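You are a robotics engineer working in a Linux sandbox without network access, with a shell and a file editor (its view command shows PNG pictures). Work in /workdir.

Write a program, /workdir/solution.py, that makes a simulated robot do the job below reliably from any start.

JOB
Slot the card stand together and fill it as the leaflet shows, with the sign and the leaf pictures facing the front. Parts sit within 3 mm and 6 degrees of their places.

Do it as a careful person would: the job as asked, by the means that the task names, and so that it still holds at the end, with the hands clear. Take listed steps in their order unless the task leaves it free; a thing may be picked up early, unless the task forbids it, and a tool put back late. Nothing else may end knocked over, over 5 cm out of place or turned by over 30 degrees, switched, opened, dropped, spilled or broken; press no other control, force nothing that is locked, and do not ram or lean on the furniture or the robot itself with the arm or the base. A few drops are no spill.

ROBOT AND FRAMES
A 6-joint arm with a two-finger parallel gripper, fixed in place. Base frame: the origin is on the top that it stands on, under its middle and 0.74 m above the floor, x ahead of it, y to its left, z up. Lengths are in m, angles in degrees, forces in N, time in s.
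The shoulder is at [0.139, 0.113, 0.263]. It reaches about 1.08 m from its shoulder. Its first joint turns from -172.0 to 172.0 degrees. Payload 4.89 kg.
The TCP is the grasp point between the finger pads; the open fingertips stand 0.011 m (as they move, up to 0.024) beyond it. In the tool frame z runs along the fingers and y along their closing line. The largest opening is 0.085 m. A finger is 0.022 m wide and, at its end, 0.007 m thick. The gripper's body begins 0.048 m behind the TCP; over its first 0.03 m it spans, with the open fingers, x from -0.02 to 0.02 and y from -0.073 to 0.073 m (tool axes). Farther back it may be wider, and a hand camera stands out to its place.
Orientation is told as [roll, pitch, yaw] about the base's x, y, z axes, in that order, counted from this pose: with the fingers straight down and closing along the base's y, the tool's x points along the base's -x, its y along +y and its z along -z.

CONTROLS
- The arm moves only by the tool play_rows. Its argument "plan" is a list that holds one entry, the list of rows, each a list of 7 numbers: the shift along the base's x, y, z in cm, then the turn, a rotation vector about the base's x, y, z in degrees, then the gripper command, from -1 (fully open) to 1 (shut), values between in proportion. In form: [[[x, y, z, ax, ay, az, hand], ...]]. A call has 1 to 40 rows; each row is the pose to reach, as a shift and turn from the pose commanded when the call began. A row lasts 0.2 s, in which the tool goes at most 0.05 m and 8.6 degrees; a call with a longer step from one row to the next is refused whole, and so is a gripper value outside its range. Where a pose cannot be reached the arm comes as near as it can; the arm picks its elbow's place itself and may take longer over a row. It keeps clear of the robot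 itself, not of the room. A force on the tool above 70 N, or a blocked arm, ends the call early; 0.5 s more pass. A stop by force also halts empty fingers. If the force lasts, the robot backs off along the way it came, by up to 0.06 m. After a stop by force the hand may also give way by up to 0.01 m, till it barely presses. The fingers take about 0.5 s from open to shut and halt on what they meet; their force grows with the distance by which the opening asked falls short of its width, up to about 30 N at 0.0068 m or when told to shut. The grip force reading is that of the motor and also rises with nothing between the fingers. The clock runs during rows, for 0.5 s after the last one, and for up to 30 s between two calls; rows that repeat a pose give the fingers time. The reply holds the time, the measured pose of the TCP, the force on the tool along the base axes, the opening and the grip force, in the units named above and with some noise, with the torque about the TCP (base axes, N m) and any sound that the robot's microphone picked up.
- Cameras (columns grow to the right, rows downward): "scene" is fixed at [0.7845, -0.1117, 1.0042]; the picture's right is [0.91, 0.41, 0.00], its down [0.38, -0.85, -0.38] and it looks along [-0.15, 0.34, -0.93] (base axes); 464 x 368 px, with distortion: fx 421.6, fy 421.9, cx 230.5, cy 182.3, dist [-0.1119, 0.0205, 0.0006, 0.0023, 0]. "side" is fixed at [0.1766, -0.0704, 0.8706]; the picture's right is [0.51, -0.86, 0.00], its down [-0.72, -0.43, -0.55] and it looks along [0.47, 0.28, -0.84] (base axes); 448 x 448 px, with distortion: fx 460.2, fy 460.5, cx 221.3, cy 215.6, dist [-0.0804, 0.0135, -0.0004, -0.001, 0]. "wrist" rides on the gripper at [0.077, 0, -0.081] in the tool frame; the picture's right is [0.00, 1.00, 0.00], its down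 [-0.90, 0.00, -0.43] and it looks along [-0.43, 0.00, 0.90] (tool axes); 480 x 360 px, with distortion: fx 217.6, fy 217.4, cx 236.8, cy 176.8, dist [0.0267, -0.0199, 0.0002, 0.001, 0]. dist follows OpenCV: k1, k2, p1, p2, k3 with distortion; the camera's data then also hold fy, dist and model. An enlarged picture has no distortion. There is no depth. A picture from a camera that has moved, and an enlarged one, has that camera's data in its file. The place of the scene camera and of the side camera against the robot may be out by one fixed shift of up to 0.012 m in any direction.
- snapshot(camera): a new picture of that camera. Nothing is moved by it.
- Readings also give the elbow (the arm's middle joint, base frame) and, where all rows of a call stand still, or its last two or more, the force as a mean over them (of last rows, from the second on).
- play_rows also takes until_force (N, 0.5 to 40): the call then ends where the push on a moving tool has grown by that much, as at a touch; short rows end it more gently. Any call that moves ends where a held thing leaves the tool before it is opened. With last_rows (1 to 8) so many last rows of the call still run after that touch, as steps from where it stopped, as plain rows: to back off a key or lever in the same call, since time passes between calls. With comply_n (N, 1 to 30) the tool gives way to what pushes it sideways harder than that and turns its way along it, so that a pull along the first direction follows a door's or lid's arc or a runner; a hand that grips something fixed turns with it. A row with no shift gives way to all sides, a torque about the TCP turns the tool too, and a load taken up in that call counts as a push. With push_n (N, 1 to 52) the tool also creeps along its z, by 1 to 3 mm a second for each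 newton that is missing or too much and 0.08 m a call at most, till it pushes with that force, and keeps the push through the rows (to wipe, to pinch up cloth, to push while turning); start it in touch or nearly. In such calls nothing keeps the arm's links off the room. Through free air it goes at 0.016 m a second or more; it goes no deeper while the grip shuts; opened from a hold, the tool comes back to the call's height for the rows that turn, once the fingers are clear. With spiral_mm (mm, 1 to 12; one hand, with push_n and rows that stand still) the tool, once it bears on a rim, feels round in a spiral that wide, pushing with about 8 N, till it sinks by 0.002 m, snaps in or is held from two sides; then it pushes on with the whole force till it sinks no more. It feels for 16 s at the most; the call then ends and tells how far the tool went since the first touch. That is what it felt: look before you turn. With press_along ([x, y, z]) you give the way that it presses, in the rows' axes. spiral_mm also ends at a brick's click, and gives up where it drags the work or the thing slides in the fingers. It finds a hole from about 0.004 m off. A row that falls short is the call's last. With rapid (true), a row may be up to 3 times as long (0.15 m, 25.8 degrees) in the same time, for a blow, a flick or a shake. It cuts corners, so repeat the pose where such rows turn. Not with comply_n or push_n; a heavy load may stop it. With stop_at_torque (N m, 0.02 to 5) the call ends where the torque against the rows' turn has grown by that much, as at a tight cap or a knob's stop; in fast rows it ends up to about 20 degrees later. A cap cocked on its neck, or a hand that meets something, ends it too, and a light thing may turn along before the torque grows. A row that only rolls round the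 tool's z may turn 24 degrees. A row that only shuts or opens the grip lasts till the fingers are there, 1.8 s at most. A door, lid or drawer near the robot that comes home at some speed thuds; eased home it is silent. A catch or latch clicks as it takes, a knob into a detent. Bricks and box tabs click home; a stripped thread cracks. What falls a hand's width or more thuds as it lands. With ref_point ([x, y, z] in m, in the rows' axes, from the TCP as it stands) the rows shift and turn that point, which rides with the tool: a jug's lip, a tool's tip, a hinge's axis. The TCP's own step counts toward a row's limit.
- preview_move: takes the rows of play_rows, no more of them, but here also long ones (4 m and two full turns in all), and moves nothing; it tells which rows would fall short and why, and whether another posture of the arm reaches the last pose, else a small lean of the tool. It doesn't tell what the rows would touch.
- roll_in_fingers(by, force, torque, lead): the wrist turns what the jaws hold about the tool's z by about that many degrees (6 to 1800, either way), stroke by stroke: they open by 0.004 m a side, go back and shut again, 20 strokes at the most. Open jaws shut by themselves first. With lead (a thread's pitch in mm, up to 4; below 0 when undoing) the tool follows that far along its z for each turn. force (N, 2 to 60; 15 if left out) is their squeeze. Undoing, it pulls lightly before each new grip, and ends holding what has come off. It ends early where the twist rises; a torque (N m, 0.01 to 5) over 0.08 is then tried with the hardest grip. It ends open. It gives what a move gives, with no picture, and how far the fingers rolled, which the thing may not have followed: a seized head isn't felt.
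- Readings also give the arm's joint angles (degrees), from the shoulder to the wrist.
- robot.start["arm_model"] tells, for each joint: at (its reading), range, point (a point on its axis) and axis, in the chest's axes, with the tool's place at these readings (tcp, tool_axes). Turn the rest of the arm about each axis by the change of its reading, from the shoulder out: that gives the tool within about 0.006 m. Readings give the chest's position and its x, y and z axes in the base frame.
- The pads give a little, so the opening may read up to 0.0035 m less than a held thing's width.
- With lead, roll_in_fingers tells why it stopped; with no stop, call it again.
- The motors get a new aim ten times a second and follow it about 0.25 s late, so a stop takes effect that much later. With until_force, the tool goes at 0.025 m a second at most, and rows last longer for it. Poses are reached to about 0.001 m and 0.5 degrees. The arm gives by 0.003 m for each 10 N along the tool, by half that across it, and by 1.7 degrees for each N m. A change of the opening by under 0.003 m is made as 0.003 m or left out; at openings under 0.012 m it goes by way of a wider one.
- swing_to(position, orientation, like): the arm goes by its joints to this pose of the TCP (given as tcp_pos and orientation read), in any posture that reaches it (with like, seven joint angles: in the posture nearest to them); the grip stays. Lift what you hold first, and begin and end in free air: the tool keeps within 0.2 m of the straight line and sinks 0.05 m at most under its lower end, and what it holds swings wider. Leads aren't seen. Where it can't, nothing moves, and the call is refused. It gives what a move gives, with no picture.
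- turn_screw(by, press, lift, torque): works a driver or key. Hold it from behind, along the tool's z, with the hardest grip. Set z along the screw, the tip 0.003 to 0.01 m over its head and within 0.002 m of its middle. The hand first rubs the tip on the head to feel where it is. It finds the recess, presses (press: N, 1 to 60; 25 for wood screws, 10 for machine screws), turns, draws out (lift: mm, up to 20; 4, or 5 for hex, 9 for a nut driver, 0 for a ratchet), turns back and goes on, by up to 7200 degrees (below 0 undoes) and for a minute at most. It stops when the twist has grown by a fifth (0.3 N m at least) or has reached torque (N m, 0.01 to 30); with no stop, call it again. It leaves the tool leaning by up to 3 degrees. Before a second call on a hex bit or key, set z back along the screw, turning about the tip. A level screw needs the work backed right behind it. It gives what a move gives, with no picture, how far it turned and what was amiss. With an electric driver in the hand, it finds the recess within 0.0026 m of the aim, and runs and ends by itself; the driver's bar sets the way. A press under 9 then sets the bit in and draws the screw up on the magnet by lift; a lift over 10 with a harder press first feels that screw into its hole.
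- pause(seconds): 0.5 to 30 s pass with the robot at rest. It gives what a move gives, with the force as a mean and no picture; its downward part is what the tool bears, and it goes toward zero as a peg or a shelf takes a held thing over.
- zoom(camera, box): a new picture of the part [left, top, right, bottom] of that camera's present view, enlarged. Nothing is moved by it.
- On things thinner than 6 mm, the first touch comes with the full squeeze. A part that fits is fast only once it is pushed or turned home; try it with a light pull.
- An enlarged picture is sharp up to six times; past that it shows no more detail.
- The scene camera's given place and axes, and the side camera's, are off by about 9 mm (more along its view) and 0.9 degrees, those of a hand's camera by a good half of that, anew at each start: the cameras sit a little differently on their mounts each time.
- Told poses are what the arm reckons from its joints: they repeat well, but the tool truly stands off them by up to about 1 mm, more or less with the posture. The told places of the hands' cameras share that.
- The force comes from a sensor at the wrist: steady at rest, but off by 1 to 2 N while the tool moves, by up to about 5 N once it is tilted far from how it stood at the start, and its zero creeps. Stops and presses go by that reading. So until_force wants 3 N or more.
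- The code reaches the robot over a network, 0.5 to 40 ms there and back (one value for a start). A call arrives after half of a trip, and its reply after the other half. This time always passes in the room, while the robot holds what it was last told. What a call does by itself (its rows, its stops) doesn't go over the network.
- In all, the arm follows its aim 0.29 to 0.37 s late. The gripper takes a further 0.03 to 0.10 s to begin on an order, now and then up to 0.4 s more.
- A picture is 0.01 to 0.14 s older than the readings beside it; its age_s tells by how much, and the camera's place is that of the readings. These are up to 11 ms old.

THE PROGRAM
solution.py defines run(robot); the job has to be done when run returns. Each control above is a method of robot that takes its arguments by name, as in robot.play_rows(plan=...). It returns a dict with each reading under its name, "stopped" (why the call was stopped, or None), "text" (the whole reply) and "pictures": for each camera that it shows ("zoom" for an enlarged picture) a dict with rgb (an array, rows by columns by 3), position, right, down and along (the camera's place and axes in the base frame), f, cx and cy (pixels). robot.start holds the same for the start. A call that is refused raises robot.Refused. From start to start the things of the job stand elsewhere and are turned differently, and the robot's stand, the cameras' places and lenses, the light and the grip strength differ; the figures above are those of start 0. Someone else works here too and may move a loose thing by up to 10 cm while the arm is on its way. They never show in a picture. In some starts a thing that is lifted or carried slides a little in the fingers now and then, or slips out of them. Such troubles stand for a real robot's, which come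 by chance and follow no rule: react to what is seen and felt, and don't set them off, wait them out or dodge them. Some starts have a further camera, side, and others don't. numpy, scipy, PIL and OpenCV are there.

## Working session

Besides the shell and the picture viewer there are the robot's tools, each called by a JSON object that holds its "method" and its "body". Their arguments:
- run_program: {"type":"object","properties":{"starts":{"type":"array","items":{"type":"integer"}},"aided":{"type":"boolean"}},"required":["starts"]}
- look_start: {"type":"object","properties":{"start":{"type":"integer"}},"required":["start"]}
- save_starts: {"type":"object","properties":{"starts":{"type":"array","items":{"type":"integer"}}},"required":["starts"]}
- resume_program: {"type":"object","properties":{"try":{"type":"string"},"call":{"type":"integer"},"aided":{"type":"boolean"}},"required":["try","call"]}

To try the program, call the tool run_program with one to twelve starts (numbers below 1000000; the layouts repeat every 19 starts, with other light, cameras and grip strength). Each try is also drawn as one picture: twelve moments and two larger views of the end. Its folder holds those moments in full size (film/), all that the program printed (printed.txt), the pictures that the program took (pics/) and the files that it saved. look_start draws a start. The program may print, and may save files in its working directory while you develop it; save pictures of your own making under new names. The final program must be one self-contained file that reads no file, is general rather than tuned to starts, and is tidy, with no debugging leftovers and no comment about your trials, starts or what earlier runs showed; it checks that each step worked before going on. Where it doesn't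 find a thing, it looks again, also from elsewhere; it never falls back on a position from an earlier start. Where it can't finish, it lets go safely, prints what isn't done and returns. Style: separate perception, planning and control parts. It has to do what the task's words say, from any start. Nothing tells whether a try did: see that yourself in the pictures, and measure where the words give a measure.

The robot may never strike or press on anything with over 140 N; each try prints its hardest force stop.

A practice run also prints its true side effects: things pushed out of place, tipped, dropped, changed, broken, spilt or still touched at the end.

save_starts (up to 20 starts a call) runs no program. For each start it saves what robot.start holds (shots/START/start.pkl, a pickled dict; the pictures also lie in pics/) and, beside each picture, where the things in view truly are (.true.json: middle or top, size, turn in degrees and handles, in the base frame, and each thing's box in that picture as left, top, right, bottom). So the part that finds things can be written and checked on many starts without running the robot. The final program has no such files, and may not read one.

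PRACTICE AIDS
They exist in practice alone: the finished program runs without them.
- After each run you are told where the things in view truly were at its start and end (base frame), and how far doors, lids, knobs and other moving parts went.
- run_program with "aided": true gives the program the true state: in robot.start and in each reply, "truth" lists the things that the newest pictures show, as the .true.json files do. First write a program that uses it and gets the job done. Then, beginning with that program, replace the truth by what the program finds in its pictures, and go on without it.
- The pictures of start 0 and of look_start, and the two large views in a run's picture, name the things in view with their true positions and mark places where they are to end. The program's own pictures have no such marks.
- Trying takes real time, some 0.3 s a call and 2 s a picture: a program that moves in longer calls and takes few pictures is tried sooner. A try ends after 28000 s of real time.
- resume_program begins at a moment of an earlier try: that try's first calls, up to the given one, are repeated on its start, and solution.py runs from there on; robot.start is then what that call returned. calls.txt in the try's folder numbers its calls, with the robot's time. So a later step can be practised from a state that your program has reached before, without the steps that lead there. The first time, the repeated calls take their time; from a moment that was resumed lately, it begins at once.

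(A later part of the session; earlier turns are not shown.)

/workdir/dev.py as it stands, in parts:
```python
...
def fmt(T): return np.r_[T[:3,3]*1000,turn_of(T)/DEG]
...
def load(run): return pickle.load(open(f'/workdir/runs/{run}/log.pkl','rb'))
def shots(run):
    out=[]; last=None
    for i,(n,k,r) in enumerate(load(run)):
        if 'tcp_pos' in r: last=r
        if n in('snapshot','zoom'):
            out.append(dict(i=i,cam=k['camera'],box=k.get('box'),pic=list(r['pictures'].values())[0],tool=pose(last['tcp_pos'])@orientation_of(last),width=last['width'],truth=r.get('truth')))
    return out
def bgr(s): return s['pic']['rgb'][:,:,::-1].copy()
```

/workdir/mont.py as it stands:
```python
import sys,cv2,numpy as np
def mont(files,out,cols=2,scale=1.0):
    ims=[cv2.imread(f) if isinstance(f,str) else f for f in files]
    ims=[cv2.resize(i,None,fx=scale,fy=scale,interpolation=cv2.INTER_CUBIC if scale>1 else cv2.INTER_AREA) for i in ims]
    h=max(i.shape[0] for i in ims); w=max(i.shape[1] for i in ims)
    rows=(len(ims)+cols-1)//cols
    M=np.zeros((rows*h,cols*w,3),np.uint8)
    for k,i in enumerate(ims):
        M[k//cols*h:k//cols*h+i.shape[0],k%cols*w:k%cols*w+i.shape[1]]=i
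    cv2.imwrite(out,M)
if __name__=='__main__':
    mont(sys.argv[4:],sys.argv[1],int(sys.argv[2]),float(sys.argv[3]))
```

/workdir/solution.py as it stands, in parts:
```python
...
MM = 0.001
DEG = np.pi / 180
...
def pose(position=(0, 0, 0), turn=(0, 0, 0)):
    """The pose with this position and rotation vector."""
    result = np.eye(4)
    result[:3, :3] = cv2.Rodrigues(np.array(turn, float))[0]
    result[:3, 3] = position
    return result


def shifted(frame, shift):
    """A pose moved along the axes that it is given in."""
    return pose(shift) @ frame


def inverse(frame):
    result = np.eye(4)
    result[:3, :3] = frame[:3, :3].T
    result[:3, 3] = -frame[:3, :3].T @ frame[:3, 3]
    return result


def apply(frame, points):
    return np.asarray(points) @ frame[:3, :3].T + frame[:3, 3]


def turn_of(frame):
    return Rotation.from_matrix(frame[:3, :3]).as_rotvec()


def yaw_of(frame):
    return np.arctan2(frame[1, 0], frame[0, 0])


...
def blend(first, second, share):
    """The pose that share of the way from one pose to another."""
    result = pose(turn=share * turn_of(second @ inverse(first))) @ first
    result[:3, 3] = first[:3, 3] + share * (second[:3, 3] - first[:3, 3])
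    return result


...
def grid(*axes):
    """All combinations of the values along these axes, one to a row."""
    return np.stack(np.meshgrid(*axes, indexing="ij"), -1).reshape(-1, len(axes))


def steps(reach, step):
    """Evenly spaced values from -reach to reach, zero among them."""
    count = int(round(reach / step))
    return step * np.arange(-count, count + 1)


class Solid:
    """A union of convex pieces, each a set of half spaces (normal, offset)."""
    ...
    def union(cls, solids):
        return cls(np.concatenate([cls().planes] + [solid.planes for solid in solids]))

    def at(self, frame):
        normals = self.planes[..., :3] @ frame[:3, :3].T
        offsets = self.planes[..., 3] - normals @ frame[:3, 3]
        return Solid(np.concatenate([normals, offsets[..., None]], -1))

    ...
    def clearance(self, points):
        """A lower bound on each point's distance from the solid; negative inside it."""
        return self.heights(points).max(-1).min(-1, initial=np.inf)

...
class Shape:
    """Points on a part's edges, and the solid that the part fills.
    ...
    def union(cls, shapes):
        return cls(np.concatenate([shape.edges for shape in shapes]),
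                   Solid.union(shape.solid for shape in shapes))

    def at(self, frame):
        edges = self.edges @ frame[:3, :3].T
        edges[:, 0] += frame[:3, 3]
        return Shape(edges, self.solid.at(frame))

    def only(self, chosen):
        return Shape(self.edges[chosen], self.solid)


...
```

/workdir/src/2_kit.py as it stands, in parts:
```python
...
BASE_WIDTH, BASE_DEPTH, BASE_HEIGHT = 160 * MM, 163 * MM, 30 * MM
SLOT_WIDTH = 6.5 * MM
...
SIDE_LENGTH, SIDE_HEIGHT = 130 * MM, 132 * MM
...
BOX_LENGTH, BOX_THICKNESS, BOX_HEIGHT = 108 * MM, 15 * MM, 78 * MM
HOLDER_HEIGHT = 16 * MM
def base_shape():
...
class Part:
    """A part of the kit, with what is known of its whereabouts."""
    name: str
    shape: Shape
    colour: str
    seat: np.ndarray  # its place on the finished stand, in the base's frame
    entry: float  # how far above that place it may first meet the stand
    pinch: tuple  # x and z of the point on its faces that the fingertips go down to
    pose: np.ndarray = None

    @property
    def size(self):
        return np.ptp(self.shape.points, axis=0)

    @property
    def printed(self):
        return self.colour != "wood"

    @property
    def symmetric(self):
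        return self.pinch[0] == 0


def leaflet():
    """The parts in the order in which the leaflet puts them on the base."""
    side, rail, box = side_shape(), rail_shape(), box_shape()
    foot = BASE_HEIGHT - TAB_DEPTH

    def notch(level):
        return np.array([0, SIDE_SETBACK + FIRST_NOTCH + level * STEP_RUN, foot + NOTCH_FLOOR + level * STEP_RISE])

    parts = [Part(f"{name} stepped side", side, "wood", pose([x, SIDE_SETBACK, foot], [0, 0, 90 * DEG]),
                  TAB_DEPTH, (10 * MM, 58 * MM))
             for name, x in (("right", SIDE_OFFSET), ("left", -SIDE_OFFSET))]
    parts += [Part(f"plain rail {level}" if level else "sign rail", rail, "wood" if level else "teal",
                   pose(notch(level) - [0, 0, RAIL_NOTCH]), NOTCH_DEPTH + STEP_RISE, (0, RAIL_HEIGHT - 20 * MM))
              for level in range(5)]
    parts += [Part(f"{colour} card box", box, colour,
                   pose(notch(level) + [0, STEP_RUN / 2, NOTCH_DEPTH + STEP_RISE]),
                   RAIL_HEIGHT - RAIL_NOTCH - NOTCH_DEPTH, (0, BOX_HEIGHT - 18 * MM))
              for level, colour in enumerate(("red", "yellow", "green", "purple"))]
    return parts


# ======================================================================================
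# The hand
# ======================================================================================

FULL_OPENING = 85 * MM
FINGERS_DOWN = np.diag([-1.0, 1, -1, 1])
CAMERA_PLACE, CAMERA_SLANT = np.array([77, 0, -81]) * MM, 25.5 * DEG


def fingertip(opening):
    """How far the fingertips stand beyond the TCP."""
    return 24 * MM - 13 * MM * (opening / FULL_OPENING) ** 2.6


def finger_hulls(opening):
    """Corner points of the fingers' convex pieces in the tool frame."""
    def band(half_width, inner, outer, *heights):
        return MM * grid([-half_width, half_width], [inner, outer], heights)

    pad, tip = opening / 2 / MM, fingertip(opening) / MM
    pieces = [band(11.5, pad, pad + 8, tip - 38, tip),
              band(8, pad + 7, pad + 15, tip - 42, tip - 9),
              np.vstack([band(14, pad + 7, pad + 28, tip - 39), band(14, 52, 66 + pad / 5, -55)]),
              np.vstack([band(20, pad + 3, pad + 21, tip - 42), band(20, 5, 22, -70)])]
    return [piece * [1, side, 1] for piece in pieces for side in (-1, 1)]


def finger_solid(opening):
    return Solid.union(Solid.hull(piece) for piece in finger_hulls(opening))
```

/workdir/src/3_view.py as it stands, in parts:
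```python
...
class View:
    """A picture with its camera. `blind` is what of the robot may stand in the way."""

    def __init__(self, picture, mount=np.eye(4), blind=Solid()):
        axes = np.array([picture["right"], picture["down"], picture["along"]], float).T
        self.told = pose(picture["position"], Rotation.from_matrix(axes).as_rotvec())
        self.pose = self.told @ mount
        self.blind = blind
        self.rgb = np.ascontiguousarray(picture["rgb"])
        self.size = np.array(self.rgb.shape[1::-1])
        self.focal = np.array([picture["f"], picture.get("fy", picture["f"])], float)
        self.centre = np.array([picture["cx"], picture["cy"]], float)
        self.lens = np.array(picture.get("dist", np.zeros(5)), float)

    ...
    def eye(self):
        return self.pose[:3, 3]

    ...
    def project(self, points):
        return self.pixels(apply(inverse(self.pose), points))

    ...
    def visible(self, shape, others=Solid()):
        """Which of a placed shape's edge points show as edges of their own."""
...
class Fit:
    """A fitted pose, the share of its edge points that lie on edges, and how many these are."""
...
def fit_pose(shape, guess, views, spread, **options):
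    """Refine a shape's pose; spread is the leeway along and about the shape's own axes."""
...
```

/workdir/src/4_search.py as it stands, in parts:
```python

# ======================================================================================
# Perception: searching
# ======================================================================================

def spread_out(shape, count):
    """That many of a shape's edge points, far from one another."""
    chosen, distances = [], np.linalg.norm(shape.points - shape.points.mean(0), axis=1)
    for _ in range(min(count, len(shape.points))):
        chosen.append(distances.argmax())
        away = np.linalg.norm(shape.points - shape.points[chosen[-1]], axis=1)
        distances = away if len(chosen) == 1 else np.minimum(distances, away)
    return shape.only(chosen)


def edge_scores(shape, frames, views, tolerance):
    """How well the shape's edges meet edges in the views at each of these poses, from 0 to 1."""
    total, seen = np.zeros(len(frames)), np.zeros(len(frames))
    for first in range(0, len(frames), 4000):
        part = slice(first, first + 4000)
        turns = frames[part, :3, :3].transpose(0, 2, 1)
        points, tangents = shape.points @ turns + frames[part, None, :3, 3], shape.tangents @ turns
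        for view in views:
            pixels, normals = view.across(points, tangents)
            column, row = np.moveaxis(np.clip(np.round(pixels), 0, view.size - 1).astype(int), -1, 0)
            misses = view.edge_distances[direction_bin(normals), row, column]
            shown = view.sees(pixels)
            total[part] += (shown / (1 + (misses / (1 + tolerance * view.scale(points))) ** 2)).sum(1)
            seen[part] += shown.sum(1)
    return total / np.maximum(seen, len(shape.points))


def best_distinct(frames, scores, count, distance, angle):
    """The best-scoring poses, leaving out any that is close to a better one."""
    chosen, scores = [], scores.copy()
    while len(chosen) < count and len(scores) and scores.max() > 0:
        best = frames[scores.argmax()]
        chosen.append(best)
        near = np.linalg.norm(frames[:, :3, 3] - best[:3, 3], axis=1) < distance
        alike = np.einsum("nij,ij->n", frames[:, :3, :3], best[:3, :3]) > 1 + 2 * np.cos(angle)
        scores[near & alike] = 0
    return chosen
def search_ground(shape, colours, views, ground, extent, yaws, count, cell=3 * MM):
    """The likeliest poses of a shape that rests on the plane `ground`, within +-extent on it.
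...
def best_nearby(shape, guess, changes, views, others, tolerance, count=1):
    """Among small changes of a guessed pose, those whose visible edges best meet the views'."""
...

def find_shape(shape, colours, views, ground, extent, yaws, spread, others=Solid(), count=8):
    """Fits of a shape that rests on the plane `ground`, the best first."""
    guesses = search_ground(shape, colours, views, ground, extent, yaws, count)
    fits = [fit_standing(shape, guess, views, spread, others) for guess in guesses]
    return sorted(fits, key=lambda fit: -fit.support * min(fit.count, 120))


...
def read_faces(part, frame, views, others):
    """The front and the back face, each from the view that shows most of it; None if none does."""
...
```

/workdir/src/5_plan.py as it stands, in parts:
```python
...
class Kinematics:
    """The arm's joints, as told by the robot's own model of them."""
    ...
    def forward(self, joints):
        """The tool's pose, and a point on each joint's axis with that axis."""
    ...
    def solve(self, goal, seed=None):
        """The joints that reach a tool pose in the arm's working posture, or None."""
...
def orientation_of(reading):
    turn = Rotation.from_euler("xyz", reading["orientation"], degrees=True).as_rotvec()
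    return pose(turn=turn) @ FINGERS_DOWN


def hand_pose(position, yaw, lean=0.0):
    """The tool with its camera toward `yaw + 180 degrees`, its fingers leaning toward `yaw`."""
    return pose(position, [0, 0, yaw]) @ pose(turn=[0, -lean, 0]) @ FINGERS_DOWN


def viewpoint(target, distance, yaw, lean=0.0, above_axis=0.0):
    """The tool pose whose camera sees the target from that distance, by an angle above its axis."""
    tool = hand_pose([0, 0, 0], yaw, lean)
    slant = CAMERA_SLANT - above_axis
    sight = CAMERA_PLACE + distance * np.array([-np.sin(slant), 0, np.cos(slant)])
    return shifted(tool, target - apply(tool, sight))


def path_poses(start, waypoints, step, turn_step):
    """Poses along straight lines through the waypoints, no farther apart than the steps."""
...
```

```bash
cd /workdir && python - <<'EOF'
s=open('src/2_kit.py').read()
s=s.replace('''    pinch: tuple  # x and z of the point on its faces that the fingertips go down to
''','''    pinch: tuple  # x and z of the point on its faces that the fingertips go down to
    rounding: float = 0.15 * MM  # how far its edges may seem to lie from its shape's
''').replace("(0, BOX_HEIGHT - 18 * MM))","(0, BOX_HEIGHT - 18 * MM), 0.4 * MM)")
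s=s.replace('''        return self.pinch[0] == 0
''','''        return self.pinch[0] == 0

    @property
    def exposed(self):
        """Its shape without the edges that a holder would cover."""
        return self.shape.only(self.shape.points[:, 2] > HOLDER_HEIGHT)
''')
s=s.replace('''    return parts

''','''    return parts


class Bench:
    """What is known of the things on the table."""

    def __init__(self):
        self.base_shape = base_shape()
        self.base = None
        self.parts = leaflet()
        self.placed = []

    def pose_of(self, part):
        return self.base @ part.seat if part in self.placed else part.pose

    def frame(self):
        """The base with the slotted parts on it so far, in the base's frame."""
        return Shape.union([self.base_shape] + [part.shape.at(part.seat) for part in self.placed if part.slotted])

    def solid(self, without=()):
        return Solid.union([self.base_shape.solid.at(self.base)]
                           + [part.shape.solid.at(self.pose_of(part)) for part in self.parts
                              if part not in without and self.pose_of(part) is not None])

    def top(self):
        """The height of the tallest thing that the kit puts in the hand's way."""
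        return self.base[2, 3] + max([SIDE_HEIGHT] + [part.seat[2, 3] + part.size[2] for part in self.placed])

''')
s=s.replace('''    @property
    def symmetric(self):''','''    @property
    def slotted(self):
        return self.size[1] < SLOT_WIDTH

    @property
    def symmetric(self):''')
open('src/2_kit.py','w').write(s)

s=open('src/4_search.py').read()
s=s.replace('''def find_shape(shape, colours, views, ground, extent, yaws, spread, others=Solid(), count=8):
    """Fits of a shape that rests on the plane `ground`, the best first."""
    guesses = search_ground(shape, colours, views, ground, extent, yaws, count)
    fits = [fit_standing(shape, guess, views, spread, others) for guess in guesses]
''','''def find_shape(shape, colours, views, ground, extent, yaws, spread, count=10, **options):
    """Fits of a shape that rests on the plane `ground`, the best first."""
    guesses = search_ground(shape, colours, views, ground, (extent, extent), yaws, count)
    fits = [fit_standing(shape, guess, views, spread, **options) for guess in guesses]
''')
s+='''

# ======================================================================================
# Perception: recognising the kit
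# ======================================================================================

ALL_ROUND = np.arange(-180, 180, 3) * DEG
ON_THE_TABLE = [4 * MM, 4 * MM, 1 * MM, 0.15 * DEG, 0.15 * DEG, 3 * DEG]
IN_A_HOLDER = [4 * MM, 4 * MM, 1 * MM, 1 * DEG, 0.3 * DEG, 3 * DEG]
UNCALIBRATED = [10 * MM, 10 * MM, 10 * MM, 1.2 * DEG, 1.2 * DEG, 4 * DEG]
IN_THE_FINGERS = [3 * MM, 0.25 * MM, 3 * MM, 0.08 * DEG, 3 * DEG, 0.25 * DEG]
HALF_TURN = pose(turn=[0, 0, np.pi])
PRINT_CONTRAST = 0.25
PAD = pose([0, 0, 13 * MM])
SLIDES = np.array([PAD @ pose([x, 0, z], [0, pitch, 0]) @ inverse(PAD) for x, z, pitch in
                   grid(steps(12 * MM, 1 * MM), steps(15 * MM, 1.5 * MM), steps(15 * DEG, 1 * DEG))])


def spot_base(shape, view):
    """Where a fixed camera's picture of the whole table may show the base, the likeliest first."""
    table = pose([0.55, 0, 10 * MM])
    guesses = search_ground(shape, ["wood"], [view], table, (0.55, 0.9), ALL_ROUND, 12, cell=4 * MM)
    fits = [fit_pose(shape, guess, [view], [10 * MM, 10 * MM, 2 * MM, 0.01, 0.01, 0.08], reaches=(4, 2.5))
            for guess in guesses]
    frames, scores = np.array([fit.pose for fit in fits]), np.array([fit.support * fit.count for fit in fits])
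    return best_distinct(frames, scores, 3, 0.1, np.pi)


def find_stand(bench, views, near, extent, spread=ON_THE_TABLE, held=Solid()):
    """The fit of the stand within some distance of a level pose, or None."""
    boxes = [part.shape.solid.at(part.seat) for part in bench.placed if not part.slotted]
    frame = bench.frame()
    shape = Shape(frame.edges, Solid.union([frame.solid] + boxes))
    if extent:
        fits = find_shape(shape, ["wood"], views, near, extent, ALL_ROUND, spread, others=held)
    else:
        fits = [fit_standing(shape, near, views, spread, held)]
    least = 0.7 if bench.placed else 0.86
    return next((fit for fit in fits if fit.support > least and fit.count > 70), None)


def recognise(part, frame, views, others):
    """The pose of a thing of the part's shape, turned to suit its print; None if it isn't that part."""
    faces = read_faces(part, frame, views, others)
    seen = [face for face in faces if face is not None]
    if not part.printed:
        return frame if seen and all(face.colours["teal"] < 0.15 for face in seen) else None
    if not seen or (part.slotted and max(face.colours[part.colour] for face in seen) < 0.15):
        return None
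    front, back = (PRINT_CONTRAST if face is None else face.contrast for face in faces)
    return frame if front > back else frame @ HALF_TURN


def find_parts(bench, wanted, views, near, extent):
    """Give poses to those of the wanted parts that stand upright within some distance of `near`."""
    fits = {}
    for part in wanted:
        others = bench.solid(without=[part])
        kind = part.shape, part.colour
        if kind not in fits:
            colours = {part.colour, "wood"} if part.slotted else [part.colour]
            yaws = ALL_ROUND[abs(ALL_ROUND) <= np.pi / 2] if part.symmetric else ALL_ROUND
            fits[kind] = find_shape(part.exposed, colours, views, near, extent, yaws, IN_A_HOLDER,
                                    others=others, slack=part.rounding)
        good = [fit.pose for fit in fits[kind] if fit.support > 0.78 and fit.count > 55
                and others.clearance(apply(fit.pose, part.shape.points)).min() > -1 * MM]
        good.sort(key=lambda frame: np.linalg.norm(frame[:2, 3] - bench.base[:2, 3]))
        poses = (recognise(part, frame, views, others) for frame in good)
        part.pose = next((frame for frame in poses if frame is not None), None)


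def fit_held(part, held, views):
    """The fit of a held part in the tool's frame; `held` is where it last was in that frame."""
    shape, tool = part.shape.at(held), views[0].tool
    guesses = [tool] + best_nearby(shape, tool, SLIDES, views, Solid(), 0.5 * MM, count=3)
    fits = [fit_pose(shape, guess, views, IN_THE_FINGERS, slack=0.6 * part.rounding) for guess in guesses]
    best = max(fits, key=lambda fit: fit.support - 0.03 * (fit is not fits[0]))
    return Fit(inverse(tool) @ best.pose @ held, best.support, best.count)
'''
open('src/4_search.py','w').write(s)

s=open('src/3_view.py').read()
s=s.replace('''    """A picture with its camera. `blind` is what of the robot may stand in the way."""

    def __init__(self, picture, mount=np.eye(4), blind=Solid()):
''','''    """A picture with its camera; for a hand camera, also the tool's pose and the fingers in its way."""

    def __init__(self, picture, mount=np.eye(4), on_tool=np.eye(4), fingers=Solid()):
''').replace('''        self.blind = blind
''','''        self.tool = self.told @ inverse(on_tool)
        self.blind = fingers.at(self.tool)
''')
open('src/3_view.py','w').write(s)

s=open('src/5_plan.py').read()
s+='''

def viewpoints(kinematics, target, heading, choices, above_axis=9 * DEG):
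    """Those viewpoints that the arm reaches, out of (distance, yaw from heading, lean) in degrees."""
    tools = (viewpoint(target, distance, heading + yaw * DEG, lean * DEG, above_axis)
             for distance, yaw, lean in choices)
    return [tool for tool in tools if kinematics.solve(tool) is not None]


def raised(frame, height):
    return shifted(frame, [0, 0, height])


def route(kinematics, start, goal, height):
    """Waypoints that lead up, across with the TCP at least that high where the arm can, and down."""
    def via(frame):
        lifts = np.arange(height - frame[2, 3], 0, -8 * MM)
        return next((raised(frame, lift) for lift in lifts if kinematics.solve(raised(frame, lift)) is not None), frame)

    middle = blend(start, goal, 0.5)
    ends = [kinematics.solve(frame) for frame in (start, goal)]
    if all(joints is not None for joints in ends):
        middle[:3, :3] = kinematics.forward(np.mean(ends, 0))[0][:3, :3]
    return [via(start), via(middle), via(goal), goal]


def grasps(part):
    """Tool poses in a part's frame that pinch its faces from above, the most upright first."""
    x, z = part.pinch
    leans = [(0, 0), (8, 5), (14, 12), (19, 20), (23, 28), (26, 36), (30, 38)] if part.symmetric else [(0, 0)]
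    for (lean, offset), yaw in itertools.product(leans, (0, np.pi)):
        tips = [x - offset * MM * np.cos(yaw), 0, z + FINGER_WIDTH / 2 * np.sin(lean * DEG)]
        yield hand_pose(tips, yaw, lean * DEG) @ pose([0, 0, -fingertip(part.size[1])])


def choose_grasp(kinematics, bench, part):
    """A grasp with which the arm reaches the part and its seat, and lifts it clear at both; or None."""
    seat = bench.base @ part.seat
    places = [part.pose, raised(part.pose, BOX_HEIGHT + 25 * MM), seat, raised(seat, part.entry + 35 * MM)]
    for grasp in grasps(part):
        if all(kinematics.solve(place @ grasp) is not None for place in places):
            return grasp
    return None
'''
open('src/5_plan.py','w').write(s)
s=open('src/2_kit.py').read()
s=s.replace("FULL_OPENING = 85 * MM\n","FULL_OPENING, FINGER_WIDTH = 85 * MM, 22 * MM\n")
open('src/2_kit.py','w').write(s)
EOF
cat > src/6_control.py <<'EOF'


# ======================================================================================
# Control: the arm and its camera
# ======================================================================================

class Setback(Exception):
    """A step didn't work, and may work when it is begun anew."""


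class Arm:
    """Moves the tool by poses in the base frame and keeps the newest reading."""
    MOST_ROWS = 40

    def __init__(self, robot):
        self.robot = robot
        self.kinematics = Kinematics(robot.start)
        self.reading = robot.start
        self.opening = self.width

    @property
    def tool(self):
        return pose(self.reading["tcp_pos"]) @ orientation_of(self.reading)

    @property
    def width(self):
        return self.reading["width"]

    def play(self, poses, **options):
        """Play the poses as rows. Returns whether they ran to their end."""
        command = float(np.clip(1 - 2 * self.opening / FULL_OPENING, -1, 1))
        start = self.tool
        for first in range(0, len(poses), self.MOST_ROWS):
            chunk = poses[first:first + self.MOST_ROWS]
            rows = [[*(100 * (goal[:3, 3] - start[:3, 3])).tolist(),
                     *(turn_of(goal @ inverse(start)) / DEG).tolist(), command] for goal in chunk]
            self.reading = self.robot.play_rows(plan=[rows], **options)
            if self.reading["stopped"]:
                return False
            start = chunk[-1]
        return True

    def move(self, *waypoints, step=30 * MM, **options):
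        poses = path_poses(self.tool, waypoints, step, 6 * DEG)
        return self.play(poses + poses[-1:], **options)

    def travel(self, goal, height):
        if not self.move(*route(self.kinematics, self.tool, goal, height)):
            raise Setback(f"the arm was stopped on its way: {self.reading['stopped']}")

    def set_opening(self, opening):
        self.opening = opening
        self.play([self.tool] * 3)


class Eyes:
    """Takes pictures with the hand camera, and knows how that camera sits on the tool."""

    def __init__(self, robot, arm):
        self.robot, self.arm = robot, arm
        self.sample = robot.start["pictures"]["wrist"]
        self.on_tool = inverse(arm.tool) @ View(self.sample).told
        self.mount = np.eye(4)

    def view_of(self, picture):
        return View(picture, self.mount, self.on_tool, finger_solid(self.arm.width))

    def expected(self):
        """The camera as it now stands, without a new picture."""
        view = self.view_of(self.sample)
        view.pose = self.arm.tool @ self.on_tool @ self.mount
        view.blind = finger_solid(self.arm.width).at(self.arm.tool)
        return view

    def look(self):
        return self.view_of(self.robot.snapshot(camera="wrist")["pictures"]["wrist"])

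    def look_at(self, points, margin=15):
        """A picture that is enlarged as far as these points, with a margin in pixels, allow."""
        view = self.expected()
        pixels = np.clip(view.project(points), 0, view.size)
        low, high = pixels.min(0) - margin, pixels.max(0) + margin
        size = view.size * np.clip(((high - low) / view.size).max(), 1 / 5, 0.95)
        corner = np.clip((low + high - size) / 2, 0, view.size - size)
        box = np.r_[corner, corner + size].round().astype(int).tolist()
        return self.view_of(self.robot.zoom(camera="wrist", box=box)["pictures"]["zoom"])

    def look_at_ends(self, shape, margin=25):
        """Enlarged pictures of a plate's edges across its thickness, before and behind the fingers."""
        local = shape.at(inverse(self.arm.tool))
        shown = self.expected().visible(shape) & (abs(local.tangents[:, 1]) > 0.9)
        ends = [shown & (local.points[:, 0] > 0), shown & (local.points[:, 0] <= 0)]
        return [self.look_at(shape.points[end], margin) for end in ends if end.any()] or [self.look()]
EOF
cat > src/7_job.py <<'EOF'


# ======================================================================================
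# Control: the job
# ======================================================================================

class Job:
    ATTEMPTS = 5
    CALIBRATION_VIEWS = [(0.27, 0, 0), (0.27, 0, 25), (0.27, 90, 25), (0.24, 90, -10), (0.27, 45, 20)]
    LOOKOUTS = [(-0.24, -0.02), (0.24, -0.02), (0, -0.15), (-0.45, 0), (0.4, 0), (-0.25, -0.25), (0.25, -0.25)]

    def __init__(self, robot):
        self.robot = robot
        self.arm = Arm(robot)
        self.eyes = Eyes(robot, self.arm)
        self.bench = Bench()
        self.held = None

    def go(self, goal):
        """Take the empty hand to a pose by way of the free air above the kit."""
        self.arm.travel(goal, self.bench.top() + 55 * MM)

    def viewpoints(self, target, choices):
        return viewpoints(self.arm.kinematics, target, yaw_of(self.bench.base), choices)

    # Finding things

    def find_base(self):
        """Find the base in the scene camera's picture and make sure of it from close by."""
        picture = self.robot.start["pictures"]["scene"]
        for spot in spot_base(self.bench.base_shape, View(picture)):
            heading = np.arctan2(spot[1, 3], spot[0, 3])
            for tool in viewpoints(self.arm.kinematics, spot[:3, 3], heading, [(0.36, 0, 10), (0.36, 0, 25)])[:1]:
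                self.arm.travel(tool, 0.34)
                fit = find_stand(self.bench, [self.eyes.look()], pose(spot[:3, 3]), 0.15, UNCALIBRATED)
                if fit:
                    self.bench.base = pose(fit.pose[:3, 3], [0, 0, yaw_of(fit.pose)])
                    return
        raise Setback("the base wasn't found")

    def calibrate(self):
        """Find how the hand camera sits by looking at the base from several sides."""
        bench, sightings, views = self.bench, [], []
        for tool in self.viewpoints(apply(bench.base, [0, 0, BASE_HEIGHT]), self.CALIBRATION_VIEWS):
            self.go(tool)
            view = self.eyes.look_at(apply(bench.base, bench.base_shape.points), margin=22)
            fit = find_stand(bench, [view], bench.base, 0.04, UNCALIBRATED)
            if not fit:
                raise Setback("the base wasn't where it had been")
            sightings.append((view.told, inverse(view.pose) @ fit.pose))
            views.append(view)
        mount, fit = calibrate(bench.base_shape, sightings, views)
        if fit.support < 0.9 or len(views) < 3:
            raise Setback("the views of the base don't agree")
        self.eyes.mount, bench.base = mount, fit.pose

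    def look_around(self, place):
        """Two views from different sides of the table around a level pose."""
        views = []
        for yaws in ((75, 60, 45, 30), (5, -20)):
            choices = [(0.36, yaw, lean) for yaw in yaws for lean in (10, 22, 32)]
            for tool in self.viewpoints(apply(place, [0, 0, 0.04]), choices)[:1]:
                self.go(tool)
                views.append(self.eyes.look_at(apply(place, grid([-0.15, 0.15], [-0.14, 0.14], [0.05])), margin=0))
        return views

    def search(self, wanted):
        """Find these loose parts: first around where they last were, then all round the base."""
        bench = self.bench
        places = [bench.base @ pose([x, y, 0]) for x, y in self.LOOKOUTS]
        for part in wanted:
            if part.pose is not None:
                places.insert(0, shifted(bench.base, [*(part.pose - bench.base)[:2, 3], 0]))
                part.pose = None
        for place in places:
            missing = [part for part in wanted if part.pose is None]
            if missing:
                find_parts(bench, missing, self.look_around(place), place, 0.2)

    def stand_view(self):
        bench = self.bench
        return self.eyes.look_at(apply(bench.base, bench.frame().points), margin=8)

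    # Handling one part

    def pick(self, part):
        arm, bench = self.arm, self.bench
        if part.pose is None:
            self.search([part])
        if part.pose is None:
            raise Setback(f"the {part.name} wasn't found")
        grasp = choose_grasp(arm.kinematics, bench, part)
        if grasp is None:
            raise Setback(f"the {part.name} is out of reach")
        arm.opening = part.size[1] + 24 * MM
        self.go(raised(part.pose @ grasp, 65 * MM))
        views = [self.eyes.look_at(apply(part.pose, part.exposed.points))]
        fit = fit_standing(part.exposed, part.pose, views, IN_A_HOLDER, bench.solid(without=[part]), part.rounding)
        if fit.support < 0.7:
            self.search([part])
            raise Setback(f"the {part.name} wasn't where it had been")
        part.pose = fit.pose
        goal = part.pose @ grasp
        arm.move(raised(goal, 45 * MM))
        if not arm.move(raised(goal, 6 * MM), step=5 * MM, until_force=8):
            arm.move(raised(goal, 65 * MM))
            raise Setback(f"the fingers met something at the {part.name}")
        arm.move(goal)
        arm.set_opening(0)
        if not self.holds(part):
            self.let_go(part)
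            raise Setback(f"the fingers missed the {part.name}")
        self.held = inverse(arm.tool) @ part.pose
        self.held = self.centred(self.held)

    def centred(self, held):
        """A part's pose in the tool's frame once the pads have squared it up between them."""
        result = held.copy()
        normal = held[:3, 1] * np.sign(held[1, 1])
        result[:3, :3] = pose(turn=np.cross(normal, [0, 1, 0]))[:3, :3] @ held[:3, :3]
        result[1, 3] = 0
        return result

    def holds(self, part):
        return -3.5 * MM < self.arm.width - part.size[1] < 2 * MM

    def let_go(self, part):
        self.arm.set_opening(part.size[1] + 10 * MM)
        self.held = None
        self.arm.move(raised(self.arm.tool, 60 * MM))

    def seat_tool(self, part):
        """The tool's pose at which the held part is in its seat."""
        return self.bench.base @ part.seat @ inverse(self.held)

    def carry(self, part):
        arm = self.arm
        hanging = arm.tool[2, 3] - apply(arm.tool @ self.held, part.shape.points)[:, 2].min()
        arm.move(raised(arm.tool, HOLDER_HEIGHT + 8 * MM), step=8 * MM)
        arm.travel(raised(self.seat_tool(part), part.entry + 20 * MM), self.bench.top() + hanging + 20 * MM)

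    def aim(self, part):
        """Measure the held part and the stand from the same spot."""
        bench = self.bench
        if not self.holds(part):
            raise Setback(f"the {part.name} slipped out")
        stand_view = self.stand_view()
        views = self.eyes.look_at_ends(part.shape.at(self.arm.tool @ self.held))
        fit = fit_held(part, self.held, views)
        if fit.support > 0.6:
            self.held = fit.pose
        stand = find_stand(bench, [stand_view], bench.base, 0, held=part.shape.solid.at(stand_view.tool @ self.held))
        if not stand:
            raise Setback("the stand wasn't where it had been")
        bench.base = pose(stand.pose[:3, 3], [0, 0, yaw_of(stand.pose)])

    def insert(self, part):
        arm = self.arm
        goal = self.seat_tool(part)
        for above in (14, 9, 6, 4, 2.5):
            arm.move(raised(goal, part.entry + above * MM))
        arm.move(raised(goal, -3 * MM), step=3 * MM, until_force=5)
        return arm.tool[2, 3] - goal[2, 3]

    def place(self, part):
        self.carry(part)
        for _ in range(3):
            self.aim(part)
            if self.insert(part) < 2 * MM:
                break
            self.arm.move(raised(self.seat_tool(part), part.entry + 20 * MM), step=8 * MM)
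        else:
            raise Setback(f"the {part.name} didn't go in")
        self.let_go(part)
        self.bench.placed.append(part)

    def run(self):
        self.find_base()
        self.calibrate()
        self.search(self.bench.parts)
        for part in self.bench.parts:
            self.pick(part)
            self.place(part)
        self.go(raised(self.arm.tool, 0.08))


def run(robot):
    try:
        Job(robot).run()
    except Setback as setback:
        print("Not done:", setback)
EOF
cat > rec.py <<'EOF'


# ---- development recorder ----
import pickle as _pk, time as _tm, traceback as _tb
_LOG=[]; _TR=open('trace.txt','w')
np.set_printoptions(precision=2,suppress=True,linewidth=200)
def _f(T): return str(np.r_[T[:3,3]*1000,turn_of(T)/DEG])
def _t(*a): print(f'[{len(_LOG)-1}]',*a,file=_TR,flush=True)
class _Rec:
    def __init__(s, robot):
        s._r=robot; s.start=robot.start; s.Refused=robot.Refused; _LOG.append(('start',{},robot.start))
    def __getattr__(s,n):
        def call(**k):
            r=getattr(s._r,n)(**k); _LOG.append((n,k,r))
            if r.get('stopped'): _t('   STOP',r['stopped'][:150],r.get('tcp_pos'),r.get('force'),r.get('width'))
            for key in r:
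                if 'sound' in key or 'hear' in key: _t('   SOUND',key,r[key])
            return r
        return call
def _wrap(owner,name,post=None,pre=None):
    d=globals() if owner is None else None
    if (name not in d) if owner is None else not hasattr(owner,name): return
    fn=d[name] if owner is None else getattr(owner,name)
    def w(*a,**k):
        c=pre(*a,**k) if pre else None
        try: r=fn(*a,**k)
        except Exception as e:
            _t(name,'RAISED',repr(e)); raise
        if post: post(r,c,*a,**k)
        return r
    if owner is None: d[name]=w
    else: setattr(owner,name,w)
def _ff(f): return 'None' if f is None else f'{f.support:.2f}/{f.count}'
_wrap(None,'calibrate',lambda r,c,*a:_t('calibrate',_f(r[0]),_f(r[1].pose),_ff(r[1])))
_wrap(None,'find_stand',lambda r,c,b,v,near,ext,*a,**k:_t('  stand',ext,_ff(r),'' if r is None else _f(inverse(near)@r.pose)))
_wrap(None,'fit_held',lambda r,c,p,h,v:_t('  held',_ff(r),len(v),_f(inverse(h)@r.pose)))
_wrap(None,'find_parts',lambda r,c,b,w,*a:_t('find_parts',[(p.name,(1000*(inverse(b.base)@p.pose)[:2,3]).round().tolist(),round(yaw_of(inverse(b.base)@p.pose)/DEG)) for p in w if p.pose is not None]))
_wrap(None,'choose_grasp',lambda r,c,k,b,p,*a:_t('==',p.name,None if r is None else (r[:3,3]*1000).round(),None if r is None else round(np.arccos(-r[2,2].clip(-1,1))/DEG)))
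_wrap(Job,'pick',lambda r,c,j,p:_t('  picked w',j.arm.width,'' if c is None else _f(inverse(c)@p.pose)),lambda j,p:p.pose)
_wrap(Job,'insert',lambda r,c,j,p:_t('  insert',r,_f(inverse(j.bench.base@p.seat)@j.arm.tool@j.held),j.arm.reading['force']))
_fs=fit_standing
def fit_standing(*a,**k):
    import sys
    r=_fs(*a,**k); n=sys._getframe(1).f_code.co_name
    if n not in('<listcomp>','find_shape'): _t('    fit',n,_ff(r))
    return r
for _n in ('place','carry','aim','find_base','calibrate'): _wrap(Job,_n)
_run=run
def run(robot):
    r=_Rec(robot); t=_tm.process_time()
    try: _run(r)
    except Exception: _t(_tb.format_exc()); print(_tb.format_exc()[-400:])
    finally:
        _pk.dump(_LOG,open('log.pkl','wb')); print('cpu',round(_tm.process_time()-t),'calls',len(_LOG))
EOF
cat > build.sh <<'EOF'
#!/bin/bash
cd /workdir; cat src/[0-9]*.py "$@" > solution.py; python -m py_compile solution.py && wc -l solution.py
EOF
chmod +x build.sh; ./build.sh rec.py; python - <<'EOF'
from dev import *
L=load('007_start1')
print([ (n,list(r.get('pictures',{}).keys())) for n,k,r in L[:5]])
for k in (0,5,14):
    s=pickle.load(open(f'shots/{k}/start.pkl','rb'))
    print([fmt(T) for T in spot_base(base_shape(),View(s['pictures']['scene']))])
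    kin=Kinematics(s); b=Bench()
    for base in (pose([.66,.23,.009]),pose([.76,.23,.009]),pose([.63,-.32,.009],[0,0,-45*DEG])):
        b.base=base
        o=[]
        for p,xy in zip(b.parts,[(-135,-23),(-190,-23),(-295,-149),(-295,-89),(-295,-29),(-295,31),(-295,91),(305,-94),(165,36),(165,-94),(305,36)]):
            p.pose=base@pose([xy[0]*MM,xy[1]*MM,0],[0,0,0 if p.symmetric else np.pi/2])
            g=choose_grasp(kin,b,p); o.append(None if g is None else (round(g[0,3]*1000),round(np.arccos(-g[2,2].clip(-1,1))/DEG),int(np.sign(g[1,1]))))
        print(o)
EOF
```

```text
1302 solution.py
[('start', ['scene', 'wrist', 'side']), ('play_rows', []), ('snapshot', ['wrist']), ('zoom', ['zoom']), ('play_rows', [])]
[array([ 673.35,  211.21,    9.42,   -0.17,   -0.34, -179.89]), array([ 723.9 ,  481.44,   11.2 ,    0.64,    1.41, -172.09]), array([ 354.75,  252.37,    9.94,    0.65,    0.02, -179.89])]
[(10, 0, 1), (10, 0, 1), (0, 0, 1), (0, 0, 1), (0, 0, 1), (0, 0, 1), (0, 0, 1), (-8, 8, 1), (0, 0, 1), (0, 0, 1), (-8, 8, 1)]
[(10, 0, 1), (10, 0, 1), (0, 0, 1), (0, 0, 1), (0, 0, 1), (0, 0, 1), (0, 0, 1), (-37, 23, 1), (-8, 8, 1), (0, 0, 1), (-46, 26, 1)]
[(10, 0, 1), (10, 0, 1), (0, 0, 1), (0, 0, 1), (0, 0, 1), (0, 0, 1), (0, 0, 1), (-8, 8, 1), (0, 0, 1), (0, 0, 1), (-18, 14, 1)]
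[array([ 623.55, -330.95,    6.91,   -0.08,    0.23,  -44.18]), array([1084.46, -282.24,   10.35,   -0.22,    0.06, -134.77]), array([1006.66, -361.91,   10.6 ,   -0.  ,    0.54, -135.36])]
[(10, 0, 1), (10, 0, 1), (0, 0, 1), (0, 0, 1), (0, 0, 1), (0, 0, 1), (0, 0, 1), (-8, 8, 1), (0, 0, 1), (0, 0, 1), (-8, 8, 1)]
[(10, 0, 1), (10, 0, 1), (0, 0, 1), (0, 0, 1), (0, 0, 1), (0, 0, 1), (0, 0, 1), (-37, 23, 1), (-8, 8, 1), (0, 0, 1), (-46, 26, 1)]
[(10, 0, 1), (10, 0, 1), (0, 0, 1), (0, 0, 1), (0, 0, 1), (0, 0, 1), (0, 0, 1), (-8, 8, 1), (0, 0, 1), (0, 0, 1), (-18, 14, 1)]
[array([779.12, 214.28,   8.57,  -0.56,   0.1 ,   0.81]), array([271.22, -37.46,   7.91,  -0.47,  -0.23, -92.12]), array([1091.97,  568.04,    9.56,   -0.56,   -0.35,  -90.75])]
[(10, 0, 1), (10, 0, 1), (0, 0, 1), (0, 0, 1), (0, 0, 1), (0, 0, 1), (0, 0, 1), (-8, 8, 1), (0, 0, 1), (0, 0, 1), (-8, 8, 1)]
[(10, 0, 1), (10, 0, 1), (0, 0, 1), (0, 0, 1), (0, 0, 1), (0, 0, 1), (0, 0, 1), (-37, 23, 1), (-8, 8, 1), (0, 0, 1), (-46, 26, 1)]
[(10, 0, 1), (10, 0, 1), (0, 0, 1), (0, 0, 1), (0, 0, 1), (0, 0, 1), (0, 0, 1), (-8, 8, 1), (0, 0, 1), (0, 0, 1), (-18, 14, 1)]
```

```bash
cd /workdir && ls src runs && wc -l src/* solution.py && ./build.sh rec.py
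```

```text
runs:
002_start0
003_start0
004_start0
005_start0
006_start0
007_start1
007_start11
007_start14
007_start2
007_start3
007_start5

src:
0_head.py
1_geometry.py
2_kit.py
3_view.py
4_search.py
5_plan.py
6_control.py
7_job.py
    21 src/0_head.py
   169 src/1_geometry.py
   185 src/2_kit.py
   208 src/3_view.py
   248 src/4_search.py
   133 src/5_plan.py
    93 src/6_control.py
   191 src/7_job.py
  1302 solution.py
  2550 total
1302 solution.py
```

{"method": "run_program", "body": {"starts": [0], "aided": true}}

```text
start 0: the program ran to its end; ended at 91 s after 58 calls; force stops 0; side effects: stand side1 is still touched; picture: runs/008_start0/film.png
truly, at the start (base frame, m): stand base middle [0.66, 0.231, 0.024], turned 0.0 degrees; stepped side middle [0.525, 0.208, 0.075], turned 0.0 degrees; stepped side middle [0.47, 0.208, 0.075], turned 0.0 degrees; sign rail middle [0.365, 0.082, 0.039], turned 0.0 degrees; plain rail middle [0.365, 0.142, 0.039], turned 0.0 degrees; plain rail middle [0.365, 0.202, 0.039], turned 0.0 degrees; plain rail middle [0.365, 0.262, 0.039], turned 0.0 degrees; plain rail middle [0.365, 0.322, 0.039], turned 0.0 degrees; red card box middle [0.965, 0.137, 0.048], turned 0.0 degrees; yellow card box middle [0.825, 0.267, 0.048], turned 0.0 degrees; green card box middle [0.825, 0.137, 0.048], turned 0.0 degrees; purple card box middle [0.965, 0.267, 0.048], turned 0.0 degrees
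truly, at the end (base frame, m): stand base middle [0.66, 0.231, 0.024], turned 0.0 degrees; stepped side middle [0.525, 0.208, 0.075], turned 0.0 degrees; stepped side middle [0.694, 0.237, 0.125], turned 0.0 degrees; sign rail middle [0.365, 0.082, 0.039], turned 0.0 degrees; plain rail middle [0.365, 0.142, 0.039], turned 0.0 degrees; plain rail middle [0.365, 0.202, 0.039], turned 0.0 degrees; plain rail middle [0.365, 0.262, 0.039], turned 0.0 degrees; plain rail middle [0.365, 0.322, 0.039], turned 0.0 degrees; red card box middle [0.965, 0.137, 0.048], turned 0.0 degrees; yellow card box middle [0.825, 0.267, 0.048], turned 0.0 degrees; green card box middle [0.825, 0.137, 0.048], turned 0.0 degrees; purple card box middle [0.965, 0.267, 0.048], turned 0.0 degrees; grey project board middle [0.66, 0.207, 0.014], turned 0.0 degrees; card stand leaflet middle [0.636, 0.524, 0.133], turned 8.0 degrees
Not done: the right stepped side didn't go in
cpu 16 calls 59
```

```bash
cd /workdir && cat runs/008_start0/trace.txt
```

```text
[2]   stand 0.15 1.00/171 [-16.21  10.18   3.4   -0.38  -0.32  -0.39]
[4]   stand 0.04 1.00/188 [-2.65  1.82  0.86 -0.35  0.08  0.12]
[6]   stand 0.04 1.00/188 [-4.2   1.97 -0.78 -0.22  0.04 -0.02]
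[8]   stand 0.04 1.00/188 [ 9.67  3.75 -1.33 -0.14 -0.24 -0.02]
[10]   stand 0.04 1.00/172 [ 9.32  6.09  1.78 -0.14 -0.41  0.17]
[12]   stand 0.04 1.00/188 [ 3.32  0.24 -0.62 -0.31 -0.15 -0.01]
[12] calibrate [ 4.76  1.82  5.67 -0.07  0.65 -0.21] [658.98 231.11   9.66   0.     0.     0.2 ] 1.00/924
[16] find_parts [('right stepped side', [-190.0, -22.0], 90), ('left stepped side', [-190.0, -22.0], 90), ('sign rail', [-295.0, -148.0], 0), ('plain rail 1', [-295.0, -28.0], 0), ('plain rail 2', [-295.0, -28.0], 0), ('plain rail 3', [-295.0, -28.0], 0), ('plain rail 4', [-295.0, -28.0], 0)]
[20] find_parts [('red card box', [305.0, -94.0], 0), ('yellow card box', [160.0, 34.0], 0), ('green card box', [165.0, -93.0], 0), ('purple card box', [274.0, 38.0], 0)]
[20] == right stepped side [10.  0. 82.] 0
[22]     fit pick 0.86/179
[26]   picked w 0.0059 [-0.09 -0.14  1.13 -0.52 -0.12 -0.43]
[31]   held 0.67/110 2 [-0.42 -0.88  0.59  0.01 -0.29  0.6 ]
[31]     fit find_stand 0.99/134
[31]   stand 0 0.99/134 [ 0.29  0.04 -0.3  -0.02  0.02  0.01]
[37]    STOP stopped in row 3: the force on the tool changed by as much as was asked; the commanded pose now lies on the row's line, as far along as the tool got [0.6947, 0.2482, 0.1219] [-0.9, 0.8, 0.7] 0.0059
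[37]   insert 0.011783050144672791 [ 0.68 -0.65 11.69 -0.29 -0.54 -0.21] [-0.9, 0.8, 0.7]
[41]   held 0.83/147 2 [ 0.03 -0.48 -0.04 -0.03  0.02 -0.55]
[41]     fit find_stand 1.00/130
[41]   stand 0 1.00/130 [ 0.17  0.07  0.17 -0.02  0.02 -0.  ]
[47]    STOP stopped in row 3: the force on the tool changed by as much as was asked; the commanded pose now lies on the row's line, as far along as the tool got [0.6939, 0.2478, 0.1216] [0.1, 0.4, 0.4] 0.0059
[47]   insert 0.011268681676169956 [-0.02 -0.12 11.21 -0.21 -0.32 -0.16] [0.1, 0.4, 0.4]
[51]   held 0.81/155 2 [-0.1  -0.12 -0.   -0.03  0.1  -0.11]
[51]     fit find_stand 1.00/130
[51]   stand 0 1.00/130 [-0.05 -0.04 -0.15 -0.03  0.01  0.02]
[57]    STOP stopped in row 3: the force on the tool changed by as much as was asked; the commanded pose now lies on the row's line, as far along as the tool got [0.6938, 0.248, 0.1215] [-0.4, 0.5, 0.6] 0.0059
[57]   insert 0.011298013158015888 [-0.17  0.23 11.29  0.06 -0.02 -0.19] [-0.4, 0.5, 0.6]
[58] place RAISED Setback("the right stepped side didn't go in")
```

```bash
cd /workdir && python -c "
from dev import *
print(np.load('he0.npy')*[1000,1000,1000,57.3,57.3,57.3])
S=shots('008_start0')
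print([(s['i'],s['box']) for s in S])
mont([bgr(s) for s in S if s['i'] in (14,16,18,20,22,29,30,31,49,50,51)],'/tmp/m.png',4,0.9)
"
```

```text
[ 5.35  1.62  5.61 -0.09  0.6  -0.32]
[(2, None), (4, [122, 47, 353, 220]), (6, [134, 53, 344, 210]), (8, [133, 51, 342, 208]), (10, [107, 37, 370, 234]), (12, [104, 21, 369, 220]), (14, [65, 1, 357, 220]), (16, [105, 14, 374, 216]), (18, [67, 3, 358, 222]), (20, [102, 11, 374, 216]), (22, [57, 56, 398, 312]), (29, [142, 26, 418, 233]), (30, [70, 44, 382, 278]), (31, [148, 246, 300, 360]), (39, [138, 25, 415, 233]), (40, [67, 43, 380, 278]), (41, [146, 246, 299, 360]), (49, [139, 26, 415, 233]), (50, [66, 43, 379, 278]), (51, [145, 246, 297, 360])]
```

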